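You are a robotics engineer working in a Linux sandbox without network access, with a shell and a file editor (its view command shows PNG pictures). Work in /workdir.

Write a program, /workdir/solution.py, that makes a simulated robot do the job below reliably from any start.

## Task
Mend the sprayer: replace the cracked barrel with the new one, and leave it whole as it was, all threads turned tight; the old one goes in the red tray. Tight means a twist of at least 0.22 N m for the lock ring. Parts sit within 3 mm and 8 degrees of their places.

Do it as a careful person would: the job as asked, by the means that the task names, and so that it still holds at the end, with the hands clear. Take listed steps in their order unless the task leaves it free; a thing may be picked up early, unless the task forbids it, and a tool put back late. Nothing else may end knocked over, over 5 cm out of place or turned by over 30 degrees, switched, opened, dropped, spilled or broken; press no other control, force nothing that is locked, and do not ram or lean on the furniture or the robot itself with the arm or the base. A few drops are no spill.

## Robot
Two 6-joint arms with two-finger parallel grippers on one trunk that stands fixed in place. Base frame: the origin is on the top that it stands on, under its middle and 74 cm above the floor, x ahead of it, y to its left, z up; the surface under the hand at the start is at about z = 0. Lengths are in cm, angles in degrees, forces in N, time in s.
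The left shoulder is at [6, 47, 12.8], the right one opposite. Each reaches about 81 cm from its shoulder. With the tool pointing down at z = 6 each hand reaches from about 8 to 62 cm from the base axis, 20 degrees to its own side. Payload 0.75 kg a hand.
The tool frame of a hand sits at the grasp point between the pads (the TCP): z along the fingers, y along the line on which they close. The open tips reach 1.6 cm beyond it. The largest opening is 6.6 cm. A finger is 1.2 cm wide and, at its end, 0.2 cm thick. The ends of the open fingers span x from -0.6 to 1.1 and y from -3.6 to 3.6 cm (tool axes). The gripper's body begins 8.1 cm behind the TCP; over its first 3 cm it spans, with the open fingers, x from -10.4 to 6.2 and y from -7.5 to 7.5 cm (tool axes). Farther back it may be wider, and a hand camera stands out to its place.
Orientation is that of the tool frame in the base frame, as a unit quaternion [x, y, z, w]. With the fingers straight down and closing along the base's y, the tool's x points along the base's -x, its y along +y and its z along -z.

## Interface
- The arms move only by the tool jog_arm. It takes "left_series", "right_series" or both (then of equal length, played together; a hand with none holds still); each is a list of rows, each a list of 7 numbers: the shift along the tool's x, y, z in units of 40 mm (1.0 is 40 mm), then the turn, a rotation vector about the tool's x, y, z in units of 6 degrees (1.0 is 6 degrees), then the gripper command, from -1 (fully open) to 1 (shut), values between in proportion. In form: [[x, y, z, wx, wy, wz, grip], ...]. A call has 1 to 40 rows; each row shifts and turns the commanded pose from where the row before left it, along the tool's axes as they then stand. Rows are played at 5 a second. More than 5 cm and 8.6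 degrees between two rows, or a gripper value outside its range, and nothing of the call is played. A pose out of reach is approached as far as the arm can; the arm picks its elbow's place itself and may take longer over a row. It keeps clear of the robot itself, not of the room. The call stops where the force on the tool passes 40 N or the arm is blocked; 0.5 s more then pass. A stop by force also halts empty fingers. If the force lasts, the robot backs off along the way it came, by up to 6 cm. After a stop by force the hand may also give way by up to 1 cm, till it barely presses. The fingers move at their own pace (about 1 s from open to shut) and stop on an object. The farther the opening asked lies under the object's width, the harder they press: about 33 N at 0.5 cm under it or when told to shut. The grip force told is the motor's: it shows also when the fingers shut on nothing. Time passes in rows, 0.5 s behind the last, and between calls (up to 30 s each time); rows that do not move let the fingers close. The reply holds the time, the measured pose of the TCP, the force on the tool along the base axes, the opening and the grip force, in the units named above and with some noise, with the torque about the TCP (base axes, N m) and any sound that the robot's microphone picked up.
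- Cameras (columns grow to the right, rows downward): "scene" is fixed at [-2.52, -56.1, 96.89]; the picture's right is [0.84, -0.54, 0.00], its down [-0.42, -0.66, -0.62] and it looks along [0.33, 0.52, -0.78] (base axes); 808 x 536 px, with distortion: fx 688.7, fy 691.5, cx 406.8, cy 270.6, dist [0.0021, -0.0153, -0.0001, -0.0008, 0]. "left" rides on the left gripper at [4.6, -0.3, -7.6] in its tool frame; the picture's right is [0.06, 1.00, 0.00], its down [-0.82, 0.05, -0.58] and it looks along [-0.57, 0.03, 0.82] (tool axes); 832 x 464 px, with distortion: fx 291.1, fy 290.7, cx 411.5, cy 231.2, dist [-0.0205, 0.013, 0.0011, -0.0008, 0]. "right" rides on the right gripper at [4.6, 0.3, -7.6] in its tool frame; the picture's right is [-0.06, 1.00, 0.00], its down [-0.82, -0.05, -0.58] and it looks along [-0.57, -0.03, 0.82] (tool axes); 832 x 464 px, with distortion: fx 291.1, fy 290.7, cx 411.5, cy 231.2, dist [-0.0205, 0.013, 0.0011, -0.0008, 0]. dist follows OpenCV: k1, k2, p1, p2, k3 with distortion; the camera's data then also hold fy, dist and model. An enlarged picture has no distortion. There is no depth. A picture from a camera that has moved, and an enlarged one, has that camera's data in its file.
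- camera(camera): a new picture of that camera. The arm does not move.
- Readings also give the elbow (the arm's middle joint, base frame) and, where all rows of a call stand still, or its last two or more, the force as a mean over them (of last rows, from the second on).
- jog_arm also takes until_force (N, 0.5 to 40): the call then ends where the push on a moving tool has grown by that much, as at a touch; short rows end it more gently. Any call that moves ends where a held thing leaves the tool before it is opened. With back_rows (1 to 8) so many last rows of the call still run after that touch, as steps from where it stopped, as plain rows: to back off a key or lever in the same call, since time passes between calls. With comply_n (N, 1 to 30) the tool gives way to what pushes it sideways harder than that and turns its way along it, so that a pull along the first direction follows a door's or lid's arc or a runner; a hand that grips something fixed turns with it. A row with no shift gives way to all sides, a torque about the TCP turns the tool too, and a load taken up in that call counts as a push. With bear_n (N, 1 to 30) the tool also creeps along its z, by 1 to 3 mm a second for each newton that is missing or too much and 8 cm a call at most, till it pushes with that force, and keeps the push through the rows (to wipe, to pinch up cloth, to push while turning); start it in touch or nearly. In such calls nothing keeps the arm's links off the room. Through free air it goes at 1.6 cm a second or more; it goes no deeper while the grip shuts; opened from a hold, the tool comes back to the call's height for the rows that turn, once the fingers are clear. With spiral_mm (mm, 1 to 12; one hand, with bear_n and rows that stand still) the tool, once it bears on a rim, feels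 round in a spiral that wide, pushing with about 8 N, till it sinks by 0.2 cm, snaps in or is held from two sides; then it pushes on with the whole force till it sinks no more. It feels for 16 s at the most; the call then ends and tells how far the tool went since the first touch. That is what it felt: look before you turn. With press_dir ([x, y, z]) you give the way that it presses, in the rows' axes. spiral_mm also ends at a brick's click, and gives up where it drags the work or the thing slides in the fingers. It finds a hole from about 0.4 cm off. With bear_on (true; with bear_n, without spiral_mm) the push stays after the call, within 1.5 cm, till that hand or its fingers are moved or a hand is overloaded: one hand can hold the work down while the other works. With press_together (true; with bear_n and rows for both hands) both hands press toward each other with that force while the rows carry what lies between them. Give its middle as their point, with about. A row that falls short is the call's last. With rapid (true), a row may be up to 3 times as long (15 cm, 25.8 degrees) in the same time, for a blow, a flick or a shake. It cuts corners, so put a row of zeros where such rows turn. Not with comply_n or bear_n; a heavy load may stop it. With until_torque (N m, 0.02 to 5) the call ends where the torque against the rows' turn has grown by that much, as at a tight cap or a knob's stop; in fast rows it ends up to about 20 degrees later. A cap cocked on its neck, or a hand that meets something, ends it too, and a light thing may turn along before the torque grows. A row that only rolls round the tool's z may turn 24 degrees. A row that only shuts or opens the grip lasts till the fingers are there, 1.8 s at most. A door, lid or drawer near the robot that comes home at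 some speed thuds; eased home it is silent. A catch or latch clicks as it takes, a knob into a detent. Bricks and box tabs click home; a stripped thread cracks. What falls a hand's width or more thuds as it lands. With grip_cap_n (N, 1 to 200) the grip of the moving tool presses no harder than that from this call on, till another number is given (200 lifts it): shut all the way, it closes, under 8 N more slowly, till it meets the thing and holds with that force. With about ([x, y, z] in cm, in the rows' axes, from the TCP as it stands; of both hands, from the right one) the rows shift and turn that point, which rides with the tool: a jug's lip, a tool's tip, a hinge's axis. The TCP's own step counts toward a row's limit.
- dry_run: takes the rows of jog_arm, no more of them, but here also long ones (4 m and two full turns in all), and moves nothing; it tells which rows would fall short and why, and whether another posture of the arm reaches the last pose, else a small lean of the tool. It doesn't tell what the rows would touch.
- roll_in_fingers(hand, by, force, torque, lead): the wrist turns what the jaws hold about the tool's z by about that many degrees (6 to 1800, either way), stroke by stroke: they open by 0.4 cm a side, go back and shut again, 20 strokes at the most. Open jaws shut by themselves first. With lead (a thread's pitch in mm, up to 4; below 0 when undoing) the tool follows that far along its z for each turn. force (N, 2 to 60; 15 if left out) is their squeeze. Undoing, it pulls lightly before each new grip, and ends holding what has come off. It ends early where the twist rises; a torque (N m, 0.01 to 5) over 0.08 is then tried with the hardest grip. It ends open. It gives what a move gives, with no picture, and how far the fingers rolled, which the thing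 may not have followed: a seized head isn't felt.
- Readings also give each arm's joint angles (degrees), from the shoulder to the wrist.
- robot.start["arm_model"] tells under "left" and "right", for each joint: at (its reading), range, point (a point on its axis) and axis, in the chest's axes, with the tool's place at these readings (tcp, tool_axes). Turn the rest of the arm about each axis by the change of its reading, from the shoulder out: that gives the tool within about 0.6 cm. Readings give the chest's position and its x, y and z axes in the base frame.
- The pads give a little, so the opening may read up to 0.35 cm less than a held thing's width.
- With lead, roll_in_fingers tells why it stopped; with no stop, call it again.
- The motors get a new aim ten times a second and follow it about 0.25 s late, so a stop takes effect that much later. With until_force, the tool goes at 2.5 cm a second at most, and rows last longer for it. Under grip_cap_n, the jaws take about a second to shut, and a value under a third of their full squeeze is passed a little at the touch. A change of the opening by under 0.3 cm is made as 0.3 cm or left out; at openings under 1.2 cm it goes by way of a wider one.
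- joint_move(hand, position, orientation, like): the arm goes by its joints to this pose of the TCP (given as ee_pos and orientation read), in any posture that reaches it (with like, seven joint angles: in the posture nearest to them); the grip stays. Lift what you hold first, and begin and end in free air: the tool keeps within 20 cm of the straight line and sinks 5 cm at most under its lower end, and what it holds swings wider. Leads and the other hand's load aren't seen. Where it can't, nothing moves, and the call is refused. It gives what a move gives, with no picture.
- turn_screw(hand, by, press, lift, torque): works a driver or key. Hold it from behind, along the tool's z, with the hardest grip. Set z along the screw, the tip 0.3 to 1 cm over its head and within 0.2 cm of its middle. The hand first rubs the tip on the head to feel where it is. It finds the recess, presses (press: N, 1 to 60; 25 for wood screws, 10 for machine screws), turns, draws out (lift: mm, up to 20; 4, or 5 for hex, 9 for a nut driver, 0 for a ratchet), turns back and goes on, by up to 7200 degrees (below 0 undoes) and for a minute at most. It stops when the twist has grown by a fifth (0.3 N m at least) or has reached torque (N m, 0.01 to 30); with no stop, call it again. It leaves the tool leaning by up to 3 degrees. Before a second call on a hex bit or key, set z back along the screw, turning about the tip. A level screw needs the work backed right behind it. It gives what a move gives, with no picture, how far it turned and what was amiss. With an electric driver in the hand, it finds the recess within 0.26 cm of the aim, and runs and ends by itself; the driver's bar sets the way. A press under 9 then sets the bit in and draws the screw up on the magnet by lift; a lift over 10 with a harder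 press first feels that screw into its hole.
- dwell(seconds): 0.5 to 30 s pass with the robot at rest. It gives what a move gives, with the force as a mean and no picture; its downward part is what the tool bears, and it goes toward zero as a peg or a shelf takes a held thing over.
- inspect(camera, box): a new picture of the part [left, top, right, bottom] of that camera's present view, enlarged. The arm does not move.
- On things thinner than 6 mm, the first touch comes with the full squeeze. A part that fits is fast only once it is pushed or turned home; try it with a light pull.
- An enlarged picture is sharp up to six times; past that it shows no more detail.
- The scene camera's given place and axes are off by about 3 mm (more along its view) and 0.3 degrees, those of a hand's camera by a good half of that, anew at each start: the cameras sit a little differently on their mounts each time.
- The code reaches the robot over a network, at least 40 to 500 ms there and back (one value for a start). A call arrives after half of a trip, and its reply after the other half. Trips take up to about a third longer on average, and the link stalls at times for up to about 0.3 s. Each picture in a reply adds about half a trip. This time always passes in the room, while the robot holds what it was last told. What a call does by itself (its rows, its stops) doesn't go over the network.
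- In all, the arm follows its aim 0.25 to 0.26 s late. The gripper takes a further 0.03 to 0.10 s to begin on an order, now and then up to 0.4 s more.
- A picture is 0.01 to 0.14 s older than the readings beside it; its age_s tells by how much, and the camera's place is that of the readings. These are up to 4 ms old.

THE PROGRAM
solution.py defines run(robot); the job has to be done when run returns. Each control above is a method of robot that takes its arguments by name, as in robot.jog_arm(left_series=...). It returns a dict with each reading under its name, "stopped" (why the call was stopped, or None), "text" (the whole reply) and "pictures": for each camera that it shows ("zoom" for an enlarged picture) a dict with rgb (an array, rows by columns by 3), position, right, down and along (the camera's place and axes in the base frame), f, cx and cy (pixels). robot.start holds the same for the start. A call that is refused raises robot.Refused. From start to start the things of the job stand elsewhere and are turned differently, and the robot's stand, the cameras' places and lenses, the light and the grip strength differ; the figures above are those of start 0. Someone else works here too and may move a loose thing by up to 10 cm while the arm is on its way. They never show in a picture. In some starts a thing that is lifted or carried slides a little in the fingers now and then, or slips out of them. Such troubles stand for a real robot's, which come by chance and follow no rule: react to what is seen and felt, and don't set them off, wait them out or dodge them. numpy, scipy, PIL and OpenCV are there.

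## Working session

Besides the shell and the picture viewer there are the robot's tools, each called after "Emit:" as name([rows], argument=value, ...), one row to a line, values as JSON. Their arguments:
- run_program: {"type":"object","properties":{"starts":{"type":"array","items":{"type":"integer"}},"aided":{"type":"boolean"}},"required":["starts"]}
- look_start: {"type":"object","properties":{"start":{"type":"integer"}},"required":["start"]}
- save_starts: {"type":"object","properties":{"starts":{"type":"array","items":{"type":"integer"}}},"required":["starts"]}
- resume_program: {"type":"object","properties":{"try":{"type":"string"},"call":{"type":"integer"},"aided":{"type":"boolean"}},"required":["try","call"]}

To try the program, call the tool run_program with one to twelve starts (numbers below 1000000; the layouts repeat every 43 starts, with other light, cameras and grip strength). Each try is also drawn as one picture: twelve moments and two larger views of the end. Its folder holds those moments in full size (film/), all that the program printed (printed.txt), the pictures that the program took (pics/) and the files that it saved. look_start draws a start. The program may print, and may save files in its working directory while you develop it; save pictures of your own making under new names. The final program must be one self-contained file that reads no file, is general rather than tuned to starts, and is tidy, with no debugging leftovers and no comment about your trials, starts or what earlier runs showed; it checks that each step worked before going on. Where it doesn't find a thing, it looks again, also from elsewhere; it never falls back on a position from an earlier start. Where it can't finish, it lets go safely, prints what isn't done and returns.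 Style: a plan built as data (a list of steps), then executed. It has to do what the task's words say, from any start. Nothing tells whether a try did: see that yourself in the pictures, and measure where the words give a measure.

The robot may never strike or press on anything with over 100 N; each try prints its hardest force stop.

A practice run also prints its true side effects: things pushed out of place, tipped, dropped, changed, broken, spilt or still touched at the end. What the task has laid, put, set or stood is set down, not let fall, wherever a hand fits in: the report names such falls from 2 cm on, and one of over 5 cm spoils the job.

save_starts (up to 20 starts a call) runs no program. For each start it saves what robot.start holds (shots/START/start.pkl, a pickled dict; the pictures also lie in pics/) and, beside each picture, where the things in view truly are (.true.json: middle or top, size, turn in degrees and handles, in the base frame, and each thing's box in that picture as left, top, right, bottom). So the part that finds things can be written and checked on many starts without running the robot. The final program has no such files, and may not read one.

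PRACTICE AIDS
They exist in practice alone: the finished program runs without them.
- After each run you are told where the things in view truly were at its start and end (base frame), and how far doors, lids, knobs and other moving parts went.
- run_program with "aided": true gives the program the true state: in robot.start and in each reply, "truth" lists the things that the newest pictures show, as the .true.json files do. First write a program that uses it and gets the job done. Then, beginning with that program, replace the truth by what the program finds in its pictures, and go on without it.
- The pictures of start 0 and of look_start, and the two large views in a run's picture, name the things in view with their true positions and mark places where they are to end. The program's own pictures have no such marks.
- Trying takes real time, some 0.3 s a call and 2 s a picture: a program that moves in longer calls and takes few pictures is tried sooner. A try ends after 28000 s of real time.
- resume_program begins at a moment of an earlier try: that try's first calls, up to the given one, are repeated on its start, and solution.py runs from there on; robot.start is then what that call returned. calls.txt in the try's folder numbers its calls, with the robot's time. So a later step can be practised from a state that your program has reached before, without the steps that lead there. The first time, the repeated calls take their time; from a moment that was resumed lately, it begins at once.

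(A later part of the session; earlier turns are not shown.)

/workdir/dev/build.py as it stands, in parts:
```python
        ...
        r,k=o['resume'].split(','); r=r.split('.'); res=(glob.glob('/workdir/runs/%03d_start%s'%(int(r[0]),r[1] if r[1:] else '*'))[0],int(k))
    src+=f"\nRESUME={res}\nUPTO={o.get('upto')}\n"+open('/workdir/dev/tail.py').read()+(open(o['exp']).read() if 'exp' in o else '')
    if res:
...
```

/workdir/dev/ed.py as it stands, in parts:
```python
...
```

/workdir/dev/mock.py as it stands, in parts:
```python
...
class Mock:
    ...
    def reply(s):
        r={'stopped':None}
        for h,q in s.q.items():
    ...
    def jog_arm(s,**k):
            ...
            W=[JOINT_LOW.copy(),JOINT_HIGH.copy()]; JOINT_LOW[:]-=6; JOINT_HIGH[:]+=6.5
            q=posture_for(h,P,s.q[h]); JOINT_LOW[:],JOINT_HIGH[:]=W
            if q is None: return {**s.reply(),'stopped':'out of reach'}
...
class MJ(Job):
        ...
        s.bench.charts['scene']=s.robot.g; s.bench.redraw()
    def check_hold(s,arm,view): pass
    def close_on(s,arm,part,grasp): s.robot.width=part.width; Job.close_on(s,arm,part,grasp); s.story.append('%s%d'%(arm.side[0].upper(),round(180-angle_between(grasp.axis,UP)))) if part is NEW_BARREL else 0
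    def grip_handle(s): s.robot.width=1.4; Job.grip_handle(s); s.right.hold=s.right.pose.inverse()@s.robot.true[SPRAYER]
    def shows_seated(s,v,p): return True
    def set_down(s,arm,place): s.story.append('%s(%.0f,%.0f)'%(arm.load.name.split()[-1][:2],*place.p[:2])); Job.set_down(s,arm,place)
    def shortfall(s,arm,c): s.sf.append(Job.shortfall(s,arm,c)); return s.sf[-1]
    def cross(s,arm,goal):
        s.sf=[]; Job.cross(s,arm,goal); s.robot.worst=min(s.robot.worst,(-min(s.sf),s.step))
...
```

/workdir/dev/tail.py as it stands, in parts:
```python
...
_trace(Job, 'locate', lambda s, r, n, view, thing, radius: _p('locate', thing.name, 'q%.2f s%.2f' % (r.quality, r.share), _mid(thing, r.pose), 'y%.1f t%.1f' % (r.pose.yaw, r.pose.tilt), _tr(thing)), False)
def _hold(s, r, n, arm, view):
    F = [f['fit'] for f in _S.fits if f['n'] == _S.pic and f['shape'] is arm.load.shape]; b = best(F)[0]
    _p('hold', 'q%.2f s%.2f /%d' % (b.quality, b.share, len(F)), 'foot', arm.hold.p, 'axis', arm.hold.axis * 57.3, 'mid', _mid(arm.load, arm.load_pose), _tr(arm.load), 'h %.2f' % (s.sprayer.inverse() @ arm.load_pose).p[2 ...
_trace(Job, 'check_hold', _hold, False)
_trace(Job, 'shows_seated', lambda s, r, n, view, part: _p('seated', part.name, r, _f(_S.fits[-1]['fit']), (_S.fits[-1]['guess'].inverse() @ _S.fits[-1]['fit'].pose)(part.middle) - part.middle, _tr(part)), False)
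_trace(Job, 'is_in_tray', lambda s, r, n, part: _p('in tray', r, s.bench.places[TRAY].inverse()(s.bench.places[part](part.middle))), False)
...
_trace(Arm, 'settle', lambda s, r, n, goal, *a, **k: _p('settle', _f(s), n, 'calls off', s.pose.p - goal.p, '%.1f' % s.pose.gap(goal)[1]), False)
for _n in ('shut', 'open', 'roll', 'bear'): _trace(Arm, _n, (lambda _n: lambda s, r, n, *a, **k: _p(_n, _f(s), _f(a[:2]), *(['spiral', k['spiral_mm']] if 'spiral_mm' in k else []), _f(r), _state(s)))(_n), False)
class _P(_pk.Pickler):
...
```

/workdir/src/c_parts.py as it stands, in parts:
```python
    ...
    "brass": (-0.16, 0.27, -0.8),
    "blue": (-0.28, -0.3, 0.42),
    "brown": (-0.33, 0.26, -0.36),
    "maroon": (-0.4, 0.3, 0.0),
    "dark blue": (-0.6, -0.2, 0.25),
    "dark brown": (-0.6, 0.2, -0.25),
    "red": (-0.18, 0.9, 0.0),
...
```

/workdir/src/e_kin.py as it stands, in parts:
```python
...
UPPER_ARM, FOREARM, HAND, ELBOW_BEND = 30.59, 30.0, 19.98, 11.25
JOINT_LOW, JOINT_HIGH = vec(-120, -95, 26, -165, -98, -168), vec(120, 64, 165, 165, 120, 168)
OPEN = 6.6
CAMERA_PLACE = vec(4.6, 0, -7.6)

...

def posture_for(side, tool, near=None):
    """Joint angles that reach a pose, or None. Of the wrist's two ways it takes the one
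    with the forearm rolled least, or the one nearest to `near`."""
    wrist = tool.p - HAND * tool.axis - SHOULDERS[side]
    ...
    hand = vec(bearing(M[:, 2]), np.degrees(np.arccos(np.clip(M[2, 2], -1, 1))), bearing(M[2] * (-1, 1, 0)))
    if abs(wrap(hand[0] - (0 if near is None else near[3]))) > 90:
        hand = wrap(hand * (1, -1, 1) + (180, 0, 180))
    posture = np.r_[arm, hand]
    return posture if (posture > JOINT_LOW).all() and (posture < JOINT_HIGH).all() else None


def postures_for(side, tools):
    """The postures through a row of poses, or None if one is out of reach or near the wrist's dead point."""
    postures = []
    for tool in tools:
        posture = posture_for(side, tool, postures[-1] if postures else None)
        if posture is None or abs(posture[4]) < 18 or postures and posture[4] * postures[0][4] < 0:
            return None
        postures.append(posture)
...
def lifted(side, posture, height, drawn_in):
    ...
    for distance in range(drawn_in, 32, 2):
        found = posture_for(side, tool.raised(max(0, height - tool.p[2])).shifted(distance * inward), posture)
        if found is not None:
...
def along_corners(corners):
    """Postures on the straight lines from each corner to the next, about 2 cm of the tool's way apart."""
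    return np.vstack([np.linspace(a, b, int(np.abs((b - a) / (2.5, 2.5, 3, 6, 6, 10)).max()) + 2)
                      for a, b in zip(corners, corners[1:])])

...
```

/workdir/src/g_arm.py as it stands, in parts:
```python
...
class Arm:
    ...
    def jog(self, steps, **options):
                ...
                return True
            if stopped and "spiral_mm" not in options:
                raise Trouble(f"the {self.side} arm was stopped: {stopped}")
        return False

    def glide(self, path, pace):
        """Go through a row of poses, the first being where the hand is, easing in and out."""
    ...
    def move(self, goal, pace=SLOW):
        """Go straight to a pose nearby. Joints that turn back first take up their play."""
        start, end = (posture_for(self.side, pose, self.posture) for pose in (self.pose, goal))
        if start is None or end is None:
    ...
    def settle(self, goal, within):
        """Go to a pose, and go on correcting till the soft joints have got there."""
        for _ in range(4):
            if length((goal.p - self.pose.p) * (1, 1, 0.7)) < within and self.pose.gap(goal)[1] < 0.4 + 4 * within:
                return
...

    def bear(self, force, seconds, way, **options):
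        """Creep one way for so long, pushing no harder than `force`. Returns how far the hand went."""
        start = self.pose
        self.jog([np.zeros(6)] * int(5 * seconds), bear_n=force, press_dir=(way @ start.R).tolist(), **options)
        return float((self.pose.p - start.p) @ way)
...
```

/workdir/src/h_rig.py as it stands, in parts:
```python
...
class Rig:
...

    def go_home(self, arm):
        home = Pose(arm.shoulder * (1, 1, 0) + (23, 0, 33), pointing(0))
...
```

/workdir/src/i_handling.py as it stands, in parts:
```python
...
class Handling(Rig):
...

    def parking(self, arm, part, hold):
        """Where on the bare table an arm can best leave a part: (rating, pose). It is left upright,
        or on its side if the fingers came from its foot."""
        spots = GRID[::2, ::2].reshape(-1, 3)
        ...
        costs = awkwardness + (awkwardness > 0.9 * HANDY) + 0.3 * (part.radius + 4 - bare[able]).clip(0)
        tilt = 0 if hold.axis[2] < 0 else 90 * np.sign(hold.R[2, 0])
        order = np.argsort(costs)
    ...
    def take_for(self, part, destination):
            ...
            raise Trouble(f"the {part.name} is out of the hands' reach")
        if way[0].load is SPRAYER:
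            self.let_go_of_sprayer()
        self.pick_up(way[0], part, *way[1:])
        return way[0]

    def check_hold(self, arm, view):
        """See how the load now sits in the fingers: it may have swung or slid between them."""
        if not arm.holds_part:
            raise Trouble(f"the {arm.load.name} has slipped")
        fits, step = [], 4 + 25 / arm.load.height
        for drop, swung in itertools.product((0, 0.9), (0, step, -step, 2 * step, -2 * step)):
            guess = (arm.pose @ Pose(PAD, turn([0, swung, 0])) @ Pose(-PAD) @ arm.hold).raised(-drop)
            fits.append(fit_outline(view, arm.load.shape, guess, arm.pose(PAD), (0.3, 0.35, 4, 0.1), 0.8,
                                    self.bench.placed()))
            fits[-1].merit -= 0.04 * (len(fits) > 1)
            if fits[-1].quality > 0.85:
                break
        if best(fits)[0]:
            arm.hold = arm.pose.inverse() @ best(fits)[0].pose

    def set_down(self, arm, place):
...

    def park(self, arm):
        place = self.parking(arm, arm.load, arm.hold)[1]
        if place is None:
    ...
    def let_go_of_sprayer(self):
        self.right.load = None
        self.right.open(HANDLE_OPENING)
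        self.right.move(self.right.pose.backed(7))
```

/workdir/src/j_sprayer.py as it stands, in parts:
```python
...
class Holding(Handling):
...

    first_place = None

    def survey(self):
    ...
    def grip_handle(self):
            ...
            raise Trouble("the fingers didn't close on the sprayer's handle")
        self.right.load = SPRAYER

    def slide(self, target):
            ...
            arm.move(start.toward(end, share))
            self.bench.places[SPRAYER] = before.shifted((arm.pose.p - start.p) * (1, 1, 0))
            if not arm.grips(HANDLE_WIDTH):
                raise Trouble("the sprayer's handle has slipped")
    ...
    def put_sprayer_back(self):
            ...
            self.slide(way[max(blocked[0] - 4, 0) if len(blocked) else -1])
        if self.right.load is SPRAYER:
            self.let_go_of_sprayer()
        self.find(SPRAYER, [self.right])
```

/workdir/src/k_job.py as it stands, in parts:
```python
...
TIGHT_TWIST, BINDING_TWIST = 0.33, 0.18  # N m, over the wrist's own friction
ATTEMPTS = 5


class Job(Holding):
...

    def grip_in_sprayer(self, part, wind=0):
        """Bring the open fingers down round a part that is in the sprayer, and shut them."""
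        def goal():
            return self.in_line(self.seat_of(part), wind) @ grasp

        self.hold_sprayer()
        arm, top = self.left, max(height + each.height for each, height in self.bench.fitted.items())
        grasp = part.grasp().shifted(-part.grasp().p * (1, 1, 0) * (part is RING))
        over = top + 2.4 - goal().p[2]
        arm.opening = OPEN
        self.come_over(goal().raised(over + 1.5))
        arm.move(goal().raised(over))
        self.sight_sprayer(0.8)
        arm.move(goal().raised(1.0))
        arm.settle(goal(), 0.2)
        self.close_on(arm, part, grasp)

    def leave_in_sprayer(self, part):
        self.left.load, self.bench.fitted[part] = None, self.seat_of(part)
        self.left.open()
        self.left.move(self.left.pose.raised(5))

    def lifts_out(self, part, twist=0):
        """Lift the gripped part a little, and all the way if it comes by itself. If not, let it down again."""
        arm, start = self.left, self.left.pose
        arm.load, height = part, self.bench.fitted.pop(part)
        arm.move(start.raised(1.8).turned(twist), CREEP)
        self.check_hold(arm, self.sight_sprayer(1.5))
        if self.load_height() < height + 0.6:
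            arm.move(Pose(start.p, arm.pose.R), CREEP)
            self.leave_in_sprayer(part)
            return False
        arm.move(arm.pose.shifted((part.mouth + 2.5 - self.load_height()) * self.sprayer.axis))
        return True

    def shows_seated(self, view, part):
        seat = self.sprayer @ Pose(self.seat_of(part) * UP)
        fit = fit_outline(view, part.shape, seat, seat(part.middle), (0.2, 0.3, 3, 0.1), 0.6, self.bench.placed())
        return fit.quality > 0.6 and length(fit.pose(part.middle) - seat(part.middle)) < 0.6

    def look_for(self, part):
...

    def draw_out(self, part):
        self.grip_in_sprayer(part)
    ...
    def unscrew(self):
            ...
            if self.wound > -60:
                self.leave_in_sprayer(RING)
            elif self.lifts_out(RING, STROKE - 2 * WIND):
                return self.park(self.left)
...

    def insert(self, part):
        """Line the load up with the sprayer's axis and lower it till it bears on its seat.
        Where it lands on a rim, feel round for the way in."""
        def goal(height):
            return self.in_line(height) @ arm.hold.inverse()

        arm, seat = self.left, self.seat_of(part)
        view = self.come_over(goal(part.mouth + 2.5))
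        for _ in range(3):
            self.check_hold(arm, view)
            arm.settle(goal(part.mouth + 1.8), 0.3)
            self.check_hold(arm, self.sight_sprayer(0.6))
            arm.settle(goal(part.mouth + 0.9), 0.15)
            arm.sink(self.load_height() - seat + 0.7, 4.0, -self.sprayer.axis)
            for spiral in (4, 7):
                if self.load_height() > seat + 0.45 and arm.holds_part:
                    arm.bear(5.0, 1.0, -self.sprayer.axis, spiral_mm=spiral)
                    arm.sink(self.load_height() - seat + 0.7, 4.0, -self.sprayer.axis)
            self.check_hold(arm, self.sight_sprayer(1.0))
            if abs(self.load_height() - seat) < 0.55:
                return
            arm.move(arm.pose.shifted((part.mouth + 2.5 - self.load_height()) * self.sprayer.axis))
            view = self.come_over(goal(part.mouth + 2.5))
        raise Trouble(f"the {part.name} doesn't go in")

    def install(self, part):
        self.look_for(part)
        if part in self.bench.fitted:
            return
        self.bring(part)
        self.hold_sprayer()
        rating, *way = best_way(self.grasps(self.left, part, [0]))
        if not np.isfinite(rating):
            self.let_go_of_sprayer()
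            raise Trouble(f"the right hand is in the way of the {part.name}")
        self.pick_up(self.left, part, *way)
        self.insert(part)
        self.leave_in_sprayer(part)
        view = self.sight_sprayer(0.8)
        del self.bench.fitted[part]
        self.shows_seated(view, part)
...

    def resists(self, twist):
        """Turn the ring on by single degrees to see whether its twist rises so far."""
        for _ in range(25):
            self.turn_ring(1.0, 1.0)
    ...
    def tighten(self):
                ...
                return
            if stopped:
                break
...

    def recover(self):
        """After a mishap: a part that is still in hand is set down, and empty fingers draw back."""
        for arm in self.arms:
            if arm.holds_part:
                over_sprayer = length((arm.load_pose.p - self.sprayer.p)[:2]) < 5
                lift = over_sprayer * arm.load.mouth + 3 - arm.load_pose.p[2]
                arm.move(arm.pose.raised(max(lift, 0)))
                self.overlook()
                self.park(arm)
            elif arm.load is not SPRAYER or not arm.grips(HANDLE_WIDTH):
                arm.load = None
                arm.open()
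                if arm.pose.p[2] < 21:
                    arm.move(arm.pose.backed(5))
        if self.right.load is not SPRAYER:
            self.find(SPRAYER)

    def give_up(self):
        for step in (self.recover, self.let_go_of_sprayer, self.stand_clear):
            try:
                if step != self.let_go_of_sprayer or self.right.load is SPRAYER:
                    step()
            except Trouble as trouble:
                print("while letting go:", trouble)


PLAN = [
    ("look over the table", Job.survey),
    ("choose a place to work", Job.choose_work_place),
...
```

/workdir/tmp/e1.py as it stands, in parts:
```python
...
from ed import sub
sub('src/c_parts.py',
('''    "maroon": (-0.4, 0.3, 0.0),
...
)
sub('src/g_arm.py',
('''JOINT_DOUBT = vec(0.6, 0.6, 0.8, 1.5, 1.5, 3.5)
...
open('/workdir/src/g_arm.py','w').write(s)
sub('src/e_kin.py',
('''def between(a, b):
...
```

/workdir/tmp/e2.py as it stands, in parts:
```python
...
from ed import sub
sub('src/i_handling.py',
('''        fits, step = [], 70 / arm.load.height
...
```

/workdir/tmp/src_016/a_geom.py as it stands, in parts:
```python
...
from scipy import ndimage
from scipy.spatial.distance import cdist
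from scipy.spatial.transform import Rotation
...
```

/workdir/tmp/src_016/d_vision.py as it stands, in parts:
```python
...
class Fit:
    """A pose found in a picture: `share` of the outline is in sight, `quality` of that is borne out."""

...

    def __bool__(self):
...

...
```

```bash
cd /workdir/dev; cp -r ../src ../tmp/src_018; python3 - <<'E'
from ed import sub
sub('src/c_parts.py',
('"blue": (-0.28, -0.3, 0.42),','"blue": (-0.25, -0.26, 0.4),'),
('"dark blue": (-0.6, -0.2, 0.25),','"dark blue": (-0.68, -0.3, 0.45),'),
('"dark brown": (-0.6, 0.2, -0.25),','"dark brown": (-0.72, 0.2, -0.22),'))
sub('src/d_vision.py',
('''    """A pose found in a picture: `share` of the outline is in sight, `quality` of that is borne out."""

    def __init__(self, pose, quality=0.0, share=0.0):
        self.pose, self.quality, self.share = pose, quality, share
        self.merit = quality * min(1.0, 0.4 + share)
''','''    """A pose found in a picture: `share` of the outline is in sight, `quality` of that is borne out.
    `support` also counts how long that outline is."""

    def __init__(self, pose, quality=0.0, share=0.0, count=0):
        self.pose, self.quality, self.share = pose, quality, share
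        self.merit = quality * min(1.0, 0.4 + share)
        self.support = (quality - 0.35) * count
'''),
('edges.share)\n','edges.share, len(edges))\n'))
E
cat > t22.py <<'E'
"""stress the hold check: perturbed first guesses must all end at the same pose"""
from fits import *
def choose(v,f,guess,tool):
    part=[p for p in (OLD_BARREL,NEW_BARREL,RING,PLUNGER,CUP) if len(p.shape)==len(f['shape']) and p.shape[-1].paint==f['shape'][-1].paint][0]
    hold=tool.inverse()@guess; out=[]; step=4+25/part.height
    for drop,swung in itertools.product((0,0.9),(0,step,-step,2*step,-2*step)):
        g=(tool@Pose(PAD,turn([0,swung,0]))@Pose(-PAD)@hold).raised(-drop)
        out.append(fit_outline(v,part.shape,g,tool(PAD),(0.3,0.35,4,0.1),0.8,f['others']))
    return part,out
res=[]
for n in sys.argv[1:]:
    C=calls(n); seen=set()
    for f in fits(n):
        if f['n'] in seen or len(f['shape'])>=10 or f['args'] is None or f['args'][2]!=0.8 or f['args'][1][2]!=4: continue
        seen.add(f['n']); v=view_of(C,f); pic=picture(C,f['n']); side=C[f['n']][2]['camera']
        k=f['n']
        while side+'_ee_pos' not in C[k][3]: k-=1
        T=f['cam']@View(pic).pose.inverse()@tool(C[k][3],side)
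        R=[]
        for sw,dr in ((0,0),(9,-.3),(-9,.8)):
            part,out=choose(v,f,(T@Pose(PAD,turn([0,sw,0]))@Pose(-PAD)@T.inverse()@f['guess']).raised(dr),T)
            R.append([(x.quality,x.share,x.support,(T.inverse()@x.pose).p,(T.inverse()@x.pose).axis,x.pose.tilt) for x in out])
        t=truth(C[f['n']][3],_TN[part]); res.append((n,f['n'],part.name,t and t['tilt'],R))
pickle.dump(res,open('/workdir/tmp/holds_%s.pkl'%sys.argv[1],'wb'))
E
(OMP_NUM_THREADS=1 python3 t22.py 19.4 18.1 18.5 &  OMP_NUM_THREADS=1 python3 t22.py 18.6 18.7 18.4; wait); cat > t23.py <<'E'
import pickle,glob,numpy as np
np.set_printoptions(precision=1,suppress=True,linewidth=200)
bad=0;N=0
for fn in glob.glob('/workdir/tmp/holds_*.pkl'):
  for n,k,name,tt,R in pickle.load(open(fn,'rb')):
    B=[max(r,key=lambda x:x[2]*(1.08 if x is r[0] else 1)) for r in R]
    sp=max(np.linalg.norm(b[3]-B[0][3]) for b in B); N+=1
    if sp>.35 or (tt is not None and abs(B[0][5]-tt)>2.5):
        bad+=1; print(n,k,name,'true tilt',tt,' | '.join('q%.2f s%.2f sup%.0f %s t%.0f'%(b[0],b[1],b[2],b[3],b[5]) for b in B))
print(bad,N)
E
python3 t23.py
```

```text
0 0Traceback (most recent call last):
  File "/workdir/dev/t22.py", line 23, in <module>
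    t=truth(C[f['n']][3],_TN[part]); res.append((n,f['n'],part.name,t and t['tilt'],R))
                         ^^^
NameError: name '_TN' is not defined
Traceback (most recent call last):
  File "/workdir/dev/t22.py", line 23, in <module>
    t=truth(C[f['n']][3],_TN[part]); res.append((n,f['n'],part.name,t and t['tilt'],R))
                         ^^^
NameError: name '_TN' is not defined
```

```bash
cd /workdir/dev; sed -i 's/^from fits import \*/from fits import *\nfrom fits import _TN/' t22.py; time (OMP_NUM_THREADS=1 python3 t22.py 19.4 18.1 18.5 &  OMP_NUM_THREADS=1 python3 t22.py 18.6 18.7 18.4; wait); python3 t23.py
```

```text
19.4 259 new barrel true tilt 1 q0.83 s0.79 sup58 [ 0.4  0.  11.3] t1 | q0.83 s0.79 sup59 [ 0.5  0.  11.3] t2 | q0.87 s0.76 sup56 [-0.2  0.3 11.4] t3
18.1 59 dosing cup true tilt 0 q0.98 s0.67 sup40 [-0.1  0.   2.8] t1 | q1.00 s0.68 sup41 [-0.  0.  3.] t5 | q0.93 s0.83 sup45 [0.  0.  2.1] t16
18.1 78 plunger true tilt 0 q0.94 s0.35 sup22 [-1.4  0.4  8.6] t10 | q0.96 s0.23 sup17 [-0.6  0.2  8.8] t4 | q1.00 s0.51 sup23 [-3.1 -0.   7.6] t25
18.1 123 lock ring true tilt 1 q0.81 s0.49 sup21 [-0.3 -0.1  2.1] t1 | q0.81 s0.47 sup21 [-0.3 -0.1  2.2] t3 | q0.83 s0.57 sup27 [-0.  -0.1  1.8] t5
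18.5 55 dosing cup true tilt 0 q0.90 s0.84 sup43 [-0.   0.   3.3] t11 | q0.93 s0.81 sup44 [0. 0. 3.] t11 | q1.00 s0.65 sup40 [0.1 0.  2.5] t5
18.5 74 plunger true tilt 0 q1.00 s0.44 sup27 [-1.3 -0.   8.1] t14 | q0.97 s0.20 sup16 [ 1.2 -0.2  8.9] t8 | q1.00 s0.61 sup39 [-1.5  0.1  8. ] t15
18.6 55 dosing cup true tilt 0 q0.99 s0.67 sup41 [-0.1  0.1  3.1] t9 | q0.97 s0.69 sup41 [-0.1  0.1  3.1] t11 | q0.92 s0.81 sup44 [-0.1  0.   2.3] t14
18.6 73 plunger true tilt 0 q0.98 s0.29 sup19 [-1.1 -0.   9.2] t8 | q0.96 s0.21 sup17 [ 0.5 -0.1  9.5] t5 | q0.96 s0.45 sup29 [-1.7  0.3  8.8] t13
18.6 191 lock ring true tilt 0 q0.94 s0.55 sup32 [0.  0.1 2.3] t2 | q0.91 s0.66 sup33 [0.3 0.1 2.1] t7 | q0.88 s0.67 sup32 [0.3 0.1 2.1] t6
18.6 266 plunger true tilt 0 q1.00 s0.21 sup17 [ 0.1 -0.2  9.2] t1 | q0.96 s0.22 sup17 [ 0.9 -0.3  9.3] t6 | q0.89 s0.61 sup31 [-1.7 -0.   8.4] t16
18.6 280 dosing cup true tilt 2 q0.89 s0.83 sup42 [-0.5  0.1  3.4] t16 | q0.94 s0.61 sup34 [-0.3  0.1  2.9] t3 | q0.88 s0.83 sup42 [-0.5  0.1  3.4] t16
18.6 282 dosing cup true tilt 3 q1.00 s0.60 sup36 [-0.3  0.1  2.8] t2 | q0.87 s0.83 sup41 [-0.5  0.1  3.7] t9 | q1.00 s0.62 sup38 [-0.3  0.1  2.7] t3
18.6 291 dosing cup true tilt 0 q0.98 s0.60 sup36 [-0.   0.1  2.3] t7 | q0.98 s0.65 sup38 [-0.   0.1  2.3] t8 | q0.99 s0.63 sup38 [-0.1  0.1  1.9] t10
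18.7 55 dosing cup true tilt 1 q1.00 s0.65 sup40 [-0.1 -0.2  2.6] t4 | q0.98 s0.65 sup39 [-0.  -0.2  2.8] t3 | q1.00 s0.66 sup41 [-0.1 -0.2  2.6] t5
18.7 70 plunger true tilt 0 q0.96 s0.46 sup28 [-1.4 -0.5  8.6] t13 | q0.98 s0.21 sup17 [1.  0.  9.3] t7 | q1.00 s0.57 sup36 [-1.6 -0.1  8.4] t15
18.7 275 plunger true tilt 1 q0.95 s0.43 sup25 [-1.6 -0.2  8.1] t16 | q0.97 s0.20 sup16 [ 0.8 -0.3  8.8] t3 | q1.00 s0.54 sup36 [-1.7 -0.1  8. ] t17
18.7 296 dosing cup true tilt 1 q0.96 s0.65 sup38 [-0.  -0.2  2.7] t1 | q0.96 s0.65 sup38 [-0.  -0.2  2.8] t2 | q0.93 s0.82 sup44 [ 0.1 -0.2  2. ] t16
18.7 298 dosing cup true tilt 2 q0.99 s0.67 sup41 [ 0.  -0.2  2.9] t8 | q0.99 s0.64 sup39 [-0.  -0.2  2.8] t2 | q0.88 s0.82 sup41 [ 0.1 -0.3  1.9] t15
18.4 57 dosing cup true tilt 0 q0.98 s0.70 sup42 [0.2 0.  2.7] t8 | q1.00 s0.65 sup40 [0.2 0.  2.6] t5 | q0.95 s0.66 sup38 [0.2 0.  2.4] t4
18.4 60 dosing cup true tilt 0 q0.99 s0.65 sup40 [0.1 0.1 2.4] t3 | q0.98 s0.67 sup40 [0.1 0.1 2.4] t4 | q1.00 s0.67 sup41 [0.1 0.  2.4] t4
18.4 75 plunger true tilt 0 q1.00 s0.39 sup25 [-1.1 -0.1  8.4] t11 | q0.95 s0.20 sup16 [ 1.2 -0.   8.9] t8 | q1.00 s0.54 sup34 [-1.3  0.   8.2] t13
18.4 123 lock ring true tilt 6 q0.83 s0.83 sup38 [-0.   0.   2.2] t3 | q0.85 s0.83 sup40 [-0.1  0.   2.2] t1 | q0.85 s0.82 sup38 [-0.   0.   2.2] t4
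22 102
real	0m40.255s
user	1m16.187s
sys	0m0.447s
```

```bash
cd /workdir/dev; python3 - <<'E'
from ed import sub
sub('src/d_vision.py',('(quality - 0.35) * count','(quality - 0.5) * count'))
sub('src/e_kin.py',
('vec(-120, -95, 26, -165, -98, -168)','vec(-120, -95, 26, -165, 14, -168)'),
('''def posture_for(side, tool, near=None):
    """Joint angles that reach a pose, or None. Of the wrist's two ways it takes the one
    with the forearm rolled least, or the one nearest to `near`."""''','''def posture_for(side, tool):
    """Joint angles that reach a pose, or None. The wrist is always bent the same way,
    so that it never has to pass its dead point."""'''),
('''    if abs(wrap(hand[0] - (0 if near is None else near[3]))) > 90:
        hand = wrap(hand * (1, -1, 1) + (180, 0, 180))
''',''),
('''    """The postures through a row of poses, or None if one is out of reach or near the wrist's dead point."""
    postures = []
    for tool in tools:
        posture = posture_for(side, tool, postures[-1] if postures else None)
        if posture is None or abs(posture[4]) < 18 or postures and posture[4] * postures[0][4] < 0:
            return None''','''    """The postures through a row of poses, or None if the arm can't go smoothly through them all."""
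    postures = []
    for tool in tools:
        posture = posture_for(side, tool)
        if posture is None or postures and np.abs(posture - postures[-1]).max() > 50:
            return None'''),
('''        found = posture_for(side, tool.raised(max(0, height - tool.p[2])).shifted(distance * inward), posture)''',
 '''        found = posture_for(side, tool.raised(max(0, height - tool.p[2])).shifted(distance * inward))'''),
('''    return np.vstack([np.linspace(a, b, int(np.abs((b - a) / (2.5, 2.5, 3, 6, 6, 10)).max()) + 2)
                      for a, b in zip(corners, corners[1:])])''',
 '''    return np.vstack([np.linspace(a, b, int(np.abs((b - a) / JOINT_STEPS).max()) + 2) for a, b in zip(corners, corners[1:])])'''),
('OPEN = 6.6\n','JOINT_STEPS = vec(2.5, 2.5, 3, 6, 6, 10)\nOPEN = 6.6\n'),
)
sub('src/a_geom.py',('from scipy.spatial.distance','from scipy.sparse.csgraph import dijkstra\nfrom scipy.spatial.distance'))
sub('src/g_arm.py',
('''                raise Trouble(f"the {self.side} arm was stopped: {stopped}")
        return False''','''                raise Trouble(f"the {self.side} arm was stopped: {stopped}")
            if "out of reach" in reply["text"]:
                break
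        return False'''),
('''            if stopped and "spiral_mm" not in options:''','''            if stopped:'''),
('(posture_for(self.side, pose, self.posture) for pose','(posture_for(self.side, pose) for pose'),
('''        """Go to a pose, and go on correcting till the soft joints have got there."""
        for _ in range(4):
            if length((goal.p - self.pose.p) * (1, 1, 0.7)) < within and self.pose.gap(goal)[1] < 0.4 + 4 * within:''',
'''        """Go to a pose, and go on correcting till the soft joints have got the load's foot, or the fingers, there."""
        tip = self.hold.p if self.holds_part else np.zeros(3)
        for _ in range(4):
            if length((goal(tip) - self.pose(tip)) * (1, 1, 0.6)) < within and self.pose.gap(goal)[1] < 0.4 + 4 * within:'''),
('''    def bear(self, force, seconds, way, **options):''','''    def bear(self, force, seconds, way):'''),
('''press_dir=(way @ start.R).tolist(), **options)''','''press_dir=(way @ start.R).tolist())'''),
)
s=open('/workdir/src/h_rig.py').read()
a=s.index('    def shortfall('); b=s.index('    def go_home(')
s=s[:a]+'''    def shortfall(self, arm, leg, ends):
        """By how much a leg of a route comes too near something. Near the route's ends it may be as tight as they are."""
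        postures = np.vstack([ends, along_corners(leg)])
        tcp = links(arm.side, postures)[3]
        slack = 0.2 * cdist(tcp[:2], tcp)[..., None]
        return max(((gap[:2, None] + slack).min(axis=0).clip(None, ROOMY) - gap).max() for gap in self.gaps(arm, postures))

    def route(self, arm, *ends):
        """The corners of a short way between two postures that keeps clear of things, or None."""
        over = [lifted(arm.side, end, *how) for end in ends for how in itertools.product((14, 21, 28, 35), (0, 10, 20))]
        aloft = [np.r_[swung, -25, 90, wrist] for swung in (ends[0][0], ends[1][0], 0)
                 for wrist in (ends[0][3:], ends[1][3:], (0, 90, 0))]
        corners = np.vstack([ends, np.unique(np.round(over + aloft, 1), axis=0)])
        costs, tried = cdist(corners / JOINT_STEPS, corners / JOINT_STEPS) + 4, set()
        while True:
            total, onward = dijkstra(costs, indices=1, return_predecessors=True)
            if np.isinf(total[0]):
                return None
            way = [0]
            while way[-1] != 1:
                way.append(onward[way[-1]])
            untried = {tuple(sorted(leg)) for leg in zip(way, way[1:])} - tried
            if not untried:
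                return corners[way]
            for a, b in untried:
                shortfall = self.shortfall(arm, corners[[a, b]], ends)
                costs[[a, b], [b, a]] += 30 * max(shortfall - 0.4, 0) if shortfall < ROOMY - 0.8 else np.inf
            tried |= untried

    def cross(self, arm, goal):
        """Go to a pose through free air."""
        end = posture_for(arm.side, goal)
        corners = None if end is None else self.route(arm, arm.posture, end)
        if corners is None:
            raise Trouble(f"the {arm.side} arm finds no clear way to {goal.p.round(1)}")
        arm.follow(corners, BRISK if arm.load else FAST)
        if np.greater(arm.pose.gap(goal), (4, 12)).any():
            raise Trouble(f"the {arm.side} arm didn't get to {goal.p.round(1)}")

'''+s[b:]
open('/workdir/src/h_rig.py','w').write(s)

sub('src/i_handling.py',
('''    def parking(self, arm, part, hold):
        """Where on the bare table an arm can best leave a part: (rating, pose). It is left upright,
        or on its side if the fingers came from its foot."""''','''    def parking(self, arm, part, hold, haste=0.0):
        """Where on the bare table an arm can best leave a part: (rating, pose). It is left upright,
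        or on its side if the fingers came from its foot. `haste` is the cost of each centimetre of the way."""'''),
('''        tilt = 0 if hold.axis''','''        costs += haste * np.linalg.norm((spots - arm.pose.p)[:, :2], axis=1)
        tilt = 0 if hold.axis'''),
('''    def check_hold(self, arm, view):
        """See how the load now sits in the fingers: it may have swung or slid between them."""
        if not arm.holds_part:
            raise Trouble(f"the {arm.load.name} has slipped")
        fits, step = [], 4 + 25 / arm.load.height
        for drop, swung in itertools.product((0, 0.9), (0, step, -step, 2 * step, -2 * step)):
            guess = (arm.pose @ Pose(PAD, turn([0, swung, 0])) @ Pose(-PAD) @ arm.hold).raised(-drop)
            fits.append(fit_outline(view, arm.load.shape, guess, arm.pose(PAD), (0.3, 0.35, 4, 0.1), 0.8,
                                    self.bench.placed()))
            fits[-1].merit -= 0.04 * (len(fits) > 1)
            if fits[-1].quality > 0.85:
                break
        if best(fits)[0]:
            arm.hold = arm.pose.inverse() @ best(fits)[0].pose
''','''    def check_hold(self, arm, view, free=True):
        """See how the load now sits in the fingers: it may have slid between them or, if it hangs free, swung."""
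        if not arm.holds_part:
            raise Trouble(f"the {arm.load.name} has slipped")
        fits, step = [], 4 + 25 / arm.load.height
        for drop, swung in itertools.product((0, 0.9), (0, step, -step, 2 * step, -2 * step) if free else (0,)):
            guess = (arm.pose @ Pose(PAD, turn([0, swung, 0])) @ Pose(-PAD) @ arm.hold).raised(-drop)
            fits.append(fit_outline(view, arm.load.shape, guess, arm.pose(PAD), (0.3, 0.35, 4 if free else 1, 0.1), 0.8,
                                    self.bench.placed()))
            if fits[0].quality > 0.85:
                break
        fit = max(fits, key=lambda fit: fit.support + 3 * (fit is fits[0]))
        if fit:
            arm.hold = arm.pose.inverse() @ fit.pose
'''),
('''    def park(self, arm):
        place = self.parking(arm, arm.load, arm.hold)[1]''','''    def park(self, arm, haste=0.0):
        place = self.parking(arm, arm.load, arm.hold, haste)[1]'''),
('''        self.right.load = None
        self.right.open(HANDLE_OPENING)
        self.right.move(self.right.pose.backed(7))''','''        if self.right.load is SPRAYER:
            self.right.load = None
            self.right.open(HANDLE_OPENING)
            self.right.move(self.right.pose.backed(7))'''),
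('''        if way[0].load is SPRAYER:
            self.let_go_of_sprayer()''','''        if way[0] is self.right:
            self.let_go_of_sprayer()'''),
)
sub('src/j_sprayer.py',
('''    first_place = None
''','''    first_place = steadying = None  # where the sprayer stood, and the right hand's pose as it steadies it
'''),
('''        self.right.load = SPRAYER
''','''        self.right.load, self.steadying = SPRAYER, self.right.pose
'''),
('''            self.bench.places[SPRAYER] = before.shifted((arm.pose.p - start.p) * (1, 1, 0))
''','''            self.bench.places[SPRAYER], self.steadying = before.shifted((arm.pose.p - start.p) * (1, 1, 0)), arm.pose
'''),
('''            self.overlook()
            way = np.linspace(self.sprayer.p, self.first_place.p, 20) * (1, 1, 0)
            blocked = np.flatnonzero(self.room_for_sprayer(way) < -1.5)
''','''            self.overlook(TRAY)
            way = np.linspace(self.sprayer.p, self.first_place.p, 20) * (1, 1, 0)
            blocked = np.flatnonzero(self.bench.distances(way + UP, [SPRAYER]) < SPRAYER.radius - 1)
'''),
('''        if self.right.load is SPRAYER:
            self.let_go_of_sprayer()
        self.find(SPRAYER, [self.right])''','''        self.let_go_of_sprayer()
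        self.find(SPRAYER, [self.right])'''),
)

s=open('/workdir/src/k_job.py').read()
def between(s,a,b,new):
    i=s.index(a); j=s.index(b); return s[:i]+new+s[j:]
s=between(s,'    def grip_in_sprayer(','    def draw_out(','''    def grip_in_sprayer(self, part, wind=0):
        """Bring the open fingers down round a part that is in the sprayer, and shut them."""
        def goal():
            return self.in_line(self.bench.fitted[part], wind) @ grasp

        self.hold_sprayer()
        arm, top = self.left, max(height + each.height for each, height in self.bench.fitted.items())
        grasp = part.grasp().shifted(-part.grasp().p * (1, 1, 0) * (part is RING))
        over = top + 2.4 - goal().p[2]
        arm.opening = OPEN
        self.come_over(goal().raised(over + 1.5))
        arm.move(goal().raised(over))
        self.sight_sprayer(0.8)
        arm.move(goal().raised(1.0))
        arm.settle(goal(), 0.2)
        self.close_on(arm, part, grasp)

    def leave_in_sprayer(self, part, height):
        self.left.load, self.bench.fitted[part] = None, height
        self.left.open()
        self.left.move(self.left.pose.raised(min(5, OVERHEAD - self.left.pose.p[2])))

    def lifts_out(self, part, twist=0):
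        """Lift the gripped part a little, and all the way if it comes by itself. If not, let it down again."""
        arm, start = self.left, self.left.pose
        arm.load = part
        height = self.bench.fitted.pop(part, None) or self.load_height()
        arm.move(start.raised(1.8).turned(twist), CREEP)
        self.check_hold(arm, self.sight_sprayer(1.5), free=False)
        if self.load_height() < height + 0.6:
            arm.move(Pose(start.p, arm.pose.R), CREEP)
            self.leave_in_sprayer(part, height)
            return False
        arm.move(arm.pose.shifted((part.mouth + 2.5 - self.load_height()) * self.sprayer.axis))
        return True

    def spot_in_sprayer(self, view, part):
        """Note at what height a view shows a part in the sprayer: in its seat, caught above it, or not there."""
        self.bench.fitted.pop(part, None)
        fits, seat = [], self.seat_of(part)
        for height in np.arange(seat, part.mouth + 0.5, 0.8):
            guess = self.sprayer @ Pose(height * UP)
            fit = fit_outline(view, part.shape, guess, guess(part.middle), (0.2, 0.3, 3, 0.1), 0.6, self.bench.placed())
            middle = self.sprayer.inverse()(fit.pose(part.middle)) - part.middle
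            if fit.quality > 0.7 and length(middle[:2]) < 0.8:
                seated = abs(middle[2] - seat) < 0.3 + 0.035 * part.height and fit.pose.tilt < 6
                fits.append((fit.quality + 0.1 * seated, seat if seated else middle[2]))
        if fits:
            self.bench.fitted[part] = max(fits)[1]

    def look_for(self, part):
        """Find a part that has got away: it has fallen into the sprayer, or else onto the table."""
        if part not in self.bench.fitted and part not in self.bench.places:
            self.hold_sprayer()
            self.spot_in_sprayer(self.come_over(self.in_line(part.mouth + 2) @ part.grasp()), part)
            if part not in self.bench.fitted:
                self.find(part)

''')
s=between(s,'    def insert(','    def resists(','''    def insert(self, part):
        """Line the load up with the sprayer's axis and lower it till it bears on its seat. Where it lands
        higher, try again a little aside and turned: the barrel's facets pass the neck only at every 30 degrees."""
        def goal(height):
            return self.in_line(height).turned(turned).shifted(aside) @ arm.hold.inverse()

        arm, seat = self.left, self.seat_of(part)
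        for count in range(8):
            turned, aside = 7.5 * count + 3.75 * (count > 3), spin(137 * count) @ (0.04 * count, 0, 0)
            self.check_hold(arm, self.come_over(goal(part.mouth + 2.5)))
            arm.settle(goal(part.mouth + 1.8), 0.3)
            self.check_hold(arm, self.sight_sprayer(0.6))
            arm.settle(goal(part.mouth + 0.9), 0.13)
            arm.sink(self.load_height() - seat + 0.7, 4.0, -self.sprayer.axis)
            if self.load_height() < seat + 0.55:
                return self.leave_in_sprayer(part, seat)
            if not self.lifts_out(part):
                break
        raise Trouble(f"the {part.name} doesn't go in")

    def take_from_table(self, part):
        self.bring(part)
        self.hold_sprayer()
        rating, *way = best_way(self.grasps(self.left, part, [0]))
        if not np.isfinite(rating):
            self.let_go_of_sprayer()
            raise Trouble(f"the right hand is in the way of the {part.name}")
        self.pick_up(self.left, part, *way)

    def install(self, part):
        self.look_for(part)
        if part not in self.bench.fitted:
            self.take_from_table(part)
        elif self.bench.fitted[part] != self.seat_of(part):
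            self.draw_out(part)
        else:
            return
        self.insert(part)
        self.spot_in_sprayer(self.sight_sprayer(0.8), part)
        if self.bench.fitted.get(part) != self.seat_of(part):
            raise Trouble(f"the {part.name} isn't in its seat")

''')
s=between(s,'    def recover(','PLAN = [','''    def recover(self):
        """After a mishap: the sprayer is let down, a part that is still in hand is set down, and empty fingers draw back."""
        if self.right.load is SPRAYER and self.right.pose.gap(self.steadying)[0] > 2:
            self.right.move(self.steadying)
        for arm in self.arms:
            over_sprayer = arm is self.left and self.work_place and length((arm.pose.p - self.sprayer.p)[:2]) < 5
            if arm.holds_part:
                lift = (arm.load.mouth if over_sprayer else 0) + 3 - arm.load_pose.p[2]
                arm.move(arm.pose.raised(max(lift, 0)))
                self.overlook()
                self.park(arm, haste=0.1)
            elif arm.load is not SPRAYER or not arm.grips(HANDLE_WIDTH):
                arm.load = None
                arm.open()
                if over_sprayer or arm.pose.p[2] < 21:
                    arm.move(arm.pose.backed(OVERHEAD - arm.pose.p[2] if over_sprayer else 5))
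        if self.right.load is not SPRAYER:
            self.find(SPRAYER)

    def give_up(self):
        for step in (self.recover, self.let_go_of_sprayer, self.stand_clear):
            try:
                step()
            except Trouble as trouble:
                print("while letting go:", trouble)


''')
s=s.replace('''                self.leave_in_sprayer(RING)
            elif''','''                self.leave_in_sprayer(RING, self.seat_of(RING))
            elif''').replace('''            self.leave_in_sprayer(RING)
''','''            self.leave_in_sprayer(RING, self.seat_of(RING))
''').replace('for _ in range(25):','for _ in range(35):').replace('ATTEMPTS = 5\n','OVERHEAD = 29.0  # a height at which the fingers clear whatever may stand in the sprayer\nATTEMPTS = 5\n')
open('/workdir/src/k_job.py','w').write(s)

sub('dev/tail.py',
("def _hold(s, r, n, arm, view):\n    F = [f['fit'] for f in _S.fits if f['n'] == _S.pic and f['shape'] is arm.load.shape]; b = best(F)[0]",
 "def _hold(s, r, n, arm, view, **k):\n    F = [f['fit'] for f in _S.fits if f['n'] == _S.pic and f['shape'] is arm.load.shape]; b = max(F, key=lambda f: f.support + 3 * (f is F[0]))"),
("_trace(Job, 'shows_seated', lambda s, r, n, view, part: _p('seated', part.name, r, _f(_S.fits[-1]['fit']), (_S.fits[-1]['guess'].inverse() @ _S.fits[-1]['fit'].pose)(part.middle) - part.middle, _tr(part)), False)",
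 "_trace(Job, 'spot_in_sprayer', lambda s, r, n, view, part: _p('spot', part.name, s.bench.fitted.get(part), ' '.join('q%.2f h%.2f t%.0f;' % (f['fit'].quality, s.sprayer.inverse()(f['fit'].pose(part.middle))[2] - part.middle[2], f['fit'].pose.tilt) for f in _S.fits if f['n'] == _S.pic and f['shape'] is part.shape), _tr(part)), False)"),
(", *(['spiral', k['spiral_mm']] if 'spiral_mm' in k else [])",""),
)
sub('dev/mock.py',
("r={'stopped':None}","r={'stopped':None,'text':''}"),
("q=posture_for(h,P,s.q[h]);","q=posture_for(h,P);"),
("def check_hold(s,arm,view): pass","def check_hold(s,arm,view,free=True): pass"),
("    def shows_seated(s,v,p): return True\n","    def spot_in_sprayer(s,v,p): s.bench.fitted[p]=s.seat_of(p)\n"),
("    def shortfall(s,arm,c): s.sf.append(Job.shortfall(s,arm,c)); return s.sf[-1]\n",
 "    def route(s,arm,*ends):\n        t=time.time(); c=Job.route(s,arm,*ends); s.robot.jm=max(s.robot.jm,time.time()-t)\n        if c is not None: s.sf=[max(s.shortfall(arm,c[k:k+2],ends) for k in range(len(c)-1))]\n        return c\n"),
)
E
cd /workdir/dev; (python3 mock.py "range(0,10)" > /tmp/m1.txt 2>&1 & python3 mock.py "range(10,20)" > /tmp/m2.txt 2>&1; wait); cat /tmp/m1.txt /tmp/m2.txt | cut -c1-220
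```

```text
0 0  ok | t458 calls220 pics69 jm0 cpu8 worst -0.3@13 | R15 ba(10,11) S(31,8)->W(28,13) r40 a0 p15 cu(12,23) pl(32,47) ri(14,1) ba(37,30) L0
1 0  ok | t471 calls220 pics69 jm0 cpu5 worst -0.5@9 | L15 ba(8,21) S(25,7)->W(22,9) r41 a-15 p15 cu(32,47) pl(34,19) ri(28,59) ba(31,33) L0
2 0  ok | t469 calls228 pics69 jm0 cpu5 worst -0.4@5 | R15 ba(10,11) S(44,-8)->W(36,19) r41 a0 p15 cu(18,25) pl(44,35) ri(30,39) ba(23,9) L0
3 0  ok | t468 calls224 pics69 jm0 cpu6 worst -0.4@6 | R25 ba(6,15) S(34,-6)->W(22,9) r41 a0 p15 cu(28,35) pl(20,27) ri(32,47) ba(33,18) L0
4 0  ok | t469 calls226 pics69 jm0 cpu3 worst -0.4@9 | R25 ba(36,7) S(23,-14)->W(10,5) r42 a0 p15 cu(22,25) pl(10,23) ri(34,21) ba(22,10) L0
5 0  ok | t464 calls220 pics69 jm0 cpu10 worst -0.5@6 | R55 ba(10,13) S(31,8)->W(28,13) r40 a0 p15 cu(16,25) pl(32,47) ri(14,3) ba(33,31) L0
6 0  ok | t467 calls225 pics69 jm0 cpu4 worst -0.4@6 | L15 ba(26,31) S(23,-6)->W(14,7) r41 a15 p15 cu(2,21) pl(16,25) ri(32,43) ba(28,16) L0
7 0  ok | t457 calls220 pics69 jm0 cpu4 worst -0.5@11 | L0 ba(34,17) S(23,3)->W(18,9) r40 a15 p15 cu(4,21) pl(20,27) ri(32,49) ba(33,33) L0
8 0  ok | t481 calls222 pics69 jm0 cpu10 worst -0.5@6 | L15 ba(6,17) S(26,1)->W(22,9) r41 a-0 p15 cu(30,37) pl(30,25) ri(28,59) ba(16,28) L0
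9 0  ok | t460 calls220 pics69 jm0 cpu7 worst -0.4@7 | R25 ba(8,13) S(28,6)->W(26,11) r41 a15 p15 cu(42,19) pl(16,25) ri(32,45) ba(35,31) L0
10 0  ok | t466 calls220 pics69 jm0 cpu4 worst -0.7@6 | L15 ba(6,21) S(23,1)->W(20,9) r40 a0 p15 cu(34,39) pl(38,11) ri(32,51) ba(32,25) L0
11 0  ok | t532 calls245 pics73 jm0 cpu5 worst -0.4@12 | R0 ba(14,-1) L0 ba(18,25) S(20,-18)->W(8,9) r38 a15 p15 cu(30,19) pl(30,31) ri(28,59) ba(22,8) L0
12 0  ok | t485 calls226 pics69 jm0 cpu4 worst -0.5@6 | R0 ba(16,3) S(30,-7)->W(34,13) r44 a60 p15 cu(34,31) pl(36,43) ri(30,55) ba(20,18) L0
13 0  ok | t460 calls217 pics68 jm0 cpu6 worst -0.5@6 | R25 ba(8,13) S(28,10)->W(26,11) r41 a15 p15 cu(14,25) pl(32,45) ri(28,59) ba(28,31) L0
14 0  ok | t485 calls223 pics69 jm0 cpu9 worst -0.4@5 | R25 ba(4,15) S(27,-2)->W(22,9) r41 a15 p15 cu(28,35) pl(30,47) ri(26,63) ba(18,25) L0
15 0  ok | t489 calls222 pics69 jm0 cpu10 worst -0.5@6 | L25 ba(30,9) S(18,-1)->W(14,7) r41 a-60 p15 cu(6,23) pl(30,39) ri(28,59) ba(25,22) L0
16 0  ok | t470 calls220 pics69 jm0 cpu8 worst -0.2@5 | R0 ba(16,3) S(35,8)->W(34,15) r43 a45 p15 cu(12,17) pl(36,41) ri(32,53) ba(27,28) L0
17 0  ok | t489 calls222 pics69 jm0 cpu10 worst -0.5@6 | R55 ba(-2,17) S(24,-0)->W(26,11) r41 a-15 p15 cu(28,31) pl(30,43) ri(28,59) ba(14,23) L0
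18 0  ok | t479 calls225 pics69 jm0 cpu6 worst -0.5@3 | R25 ba(4,15) S(30,-5)->W(16,3) r45 a15 p15 cu(26,31) pl(34,11) ri(32,43) ba(20,16) L0
19 0  ok | t438 calls206 pics65 jm0 cpu10 worst -0.3@5 | S(31,5)->W(28,13) r40 a15 p15 cu(10,13) pl(32,43) ri(12,23) ba(24,30) L0
```

```bash
cd /workdir/dev; cat > t24.py <<'E'
"""false positives of spot_in_sprayer: look for a part in views where it isn't fitted"""
from fits import *
for n in sys.argv[1:]:
    C=calls(n); FF=fits(n); last={}
    for f in FF:
        if len(f['shape'])>=10 and f['fit'].quality>.75 and C[f['n']][2].get('camera')=='left' and length((f['cam'].p-f['fit'].pose.p)[:2])<7 and C[f['n']-1][3].get('left_grip_width',0)>6: last[len(f['shape']),f['shape'][-1].paint]=f
    for key,f in last.items():
        v=view_of(C,f); sp=f['fit'].pose; others=list(f['others'])+[(f['shape'],sp)]
        nxt={'dark blue':(RING,15.2),'black':(PLUNGER,10.9),'orange':(CUP,16.5),'dark brown':(RING,15.2)}.get(key[1])
        if not nxt: continue
        part,seat=nxt; o=[]
        for h in np.arange(seat,part.mouth+.5,.8):
            g=sp@Pose(h*UP); fit=fit_outline(v,part.shape,g,g(part.middle),(0.2,0.3,3,0.1),0.6,others); m=sp.inverse()(fit.pose(part.middle))-part.middle
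            o.append('q%.2f h%.1f d%.1f'%(fit.quality,m[2],length(m[:2])))
        print(n,f['n'],key,part.name,'cam z %.0f'%v.pose.p[2],'; '.join(o[:7]))
E
python3 t24.py 18.6 18.7 18.8 18.10
```

```text
18.6 269 (27, 'orange') dosing cup cam z 32 q0.37 h15.9 d0.4; q0.29 h17.2 d0.6; q0.21 h18.0 d0.5; q0.35 h18.9 d0.6; q0.40 h19.8 d0.6
18.6 227 (23, 'black') plunger cam z 28 q0.08 h11.0 d0.2; q0.08 h11.7 d0.1; q0.04 h12.6 d0.1; q0.20 h13.8 d0.3; q0.17 h14.2 d0.2; q0.16 h14.6 d0.1; q0.06 h15.7 d0.4
18.6 131 (21, 'dark brown') lock ring cam z 28 q0.38 h15.5 d0.0; q0.38 h15.6 d0.0; q0.39 h15.7 d0.1; q0.18 h17.6 d0.3
18.6 172 (21, 'dark blue') lock ring cam z 31 q0.44 h15.0 d0.2; q0.38 h15.8 d0.1; q0.28 h16.5 d0.2; q0.27 h17.5 d0.2
18.7 278 (27, 'orange') dosing cup cam z 32 q0.45 h15.9 d0.3; q0.52 h17.1 d0.3; q0.48 h17.3 d0.3; q0.43 h18.8 d0.3; q0.44 h19.2 d0.2
18.7 228 (23, 'black') plunger cam z 28 q0.09 h11.0 d0.2; q0.10 h11.7 d0.2; q0.09 h12.4 d0.2; q0.29 h13.6 d0.3; q0.26 h14.1 d0.1; q0.24 h14.4 d0.2; q0.12 h15.6 d0.0
18.7 130 (21, 'dark brown') lock ring cam z 28 q0.32 h15.3 d0.1; q0.38 h15.5 d0.1; q0.27 h16.8 d0.2; q0.30 h17.4 d0.3
18.7 173 (21, 'dark blue') lock ring cam z 30 q0.29 h14.7 d0.2; q0.35 h15.8 d0.2; q0.28 h16.4 d0.2; q0.19 h17.3 d0.2
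18.8 264 (27, 'orange') dosing cup cam z 32 q0.42 h16.3 d0.4; q0.58 h16.9 d0.3; q0.54 h17.4 d0.3; q0.41 h19.1 d0.4; q0.43 h19.4 d0.5
18.8 226 (23, 'black') plunger cam z 28 q0.14 h11.0 d0.2; q0.12 h11.6 d0.1; q0.06 h12.5 d0.1; q0.14 h13.6 d0.2; q0.15 h14.7 d0.4; q0.13 h15.0 d0.2; q0.24 h15.8 d0.8
18.8 131 (21, 'dark brown') lock ring cam z 28 q0.48 h14.9 d0.1; q0.35 h15.7 d0.1; q0.34 h15.7 d0.1; q0.19 h17.9 d0.5
18.8 172 (21, 'dark blue') lock ring cam z 31 q0.35 h14.7 d0.1; q0.38 h15.9 d0.1; q0.41 h16.0 d0.1; q0.17 h17.5 d0.1
18.10 263 (27, 'orange') dosing cup cam z 32 q0.36 h16.2 d0.3; q0.50 h16.9 d0.3; q0.52 h17.3 d0.3; q0.34 h18.6 d0.3; q0.36 h19.7 d0.1
18.10 225 (23, 'black') plunger cam z 28 q0.12 h10.9 d0.2; q0.13 h11.6 d0.1; q0.08 h12.4 d0.1; q0.22 h13.9 d0.3; q0.17 h14.2 d0.3; q0.06 h15.1 d0.2; q0.08 h15.6 d0.2
18.10 128 (21, 'dark brown') lock ring cam z 28 q0.34 h14.8 d0.3; q0.37 h15.5 d0.1; q0.19 h16.6 d0.3; q0.21 h17.4 d0.5
18.10 170 (21, 'dark blue') lock ring cam z 30 q0.31 h15.0 d0.2; q0.44 h15.7 d0.2; q0.36 h15.8 d0.2; q0.19 h17.3 d0.3
```

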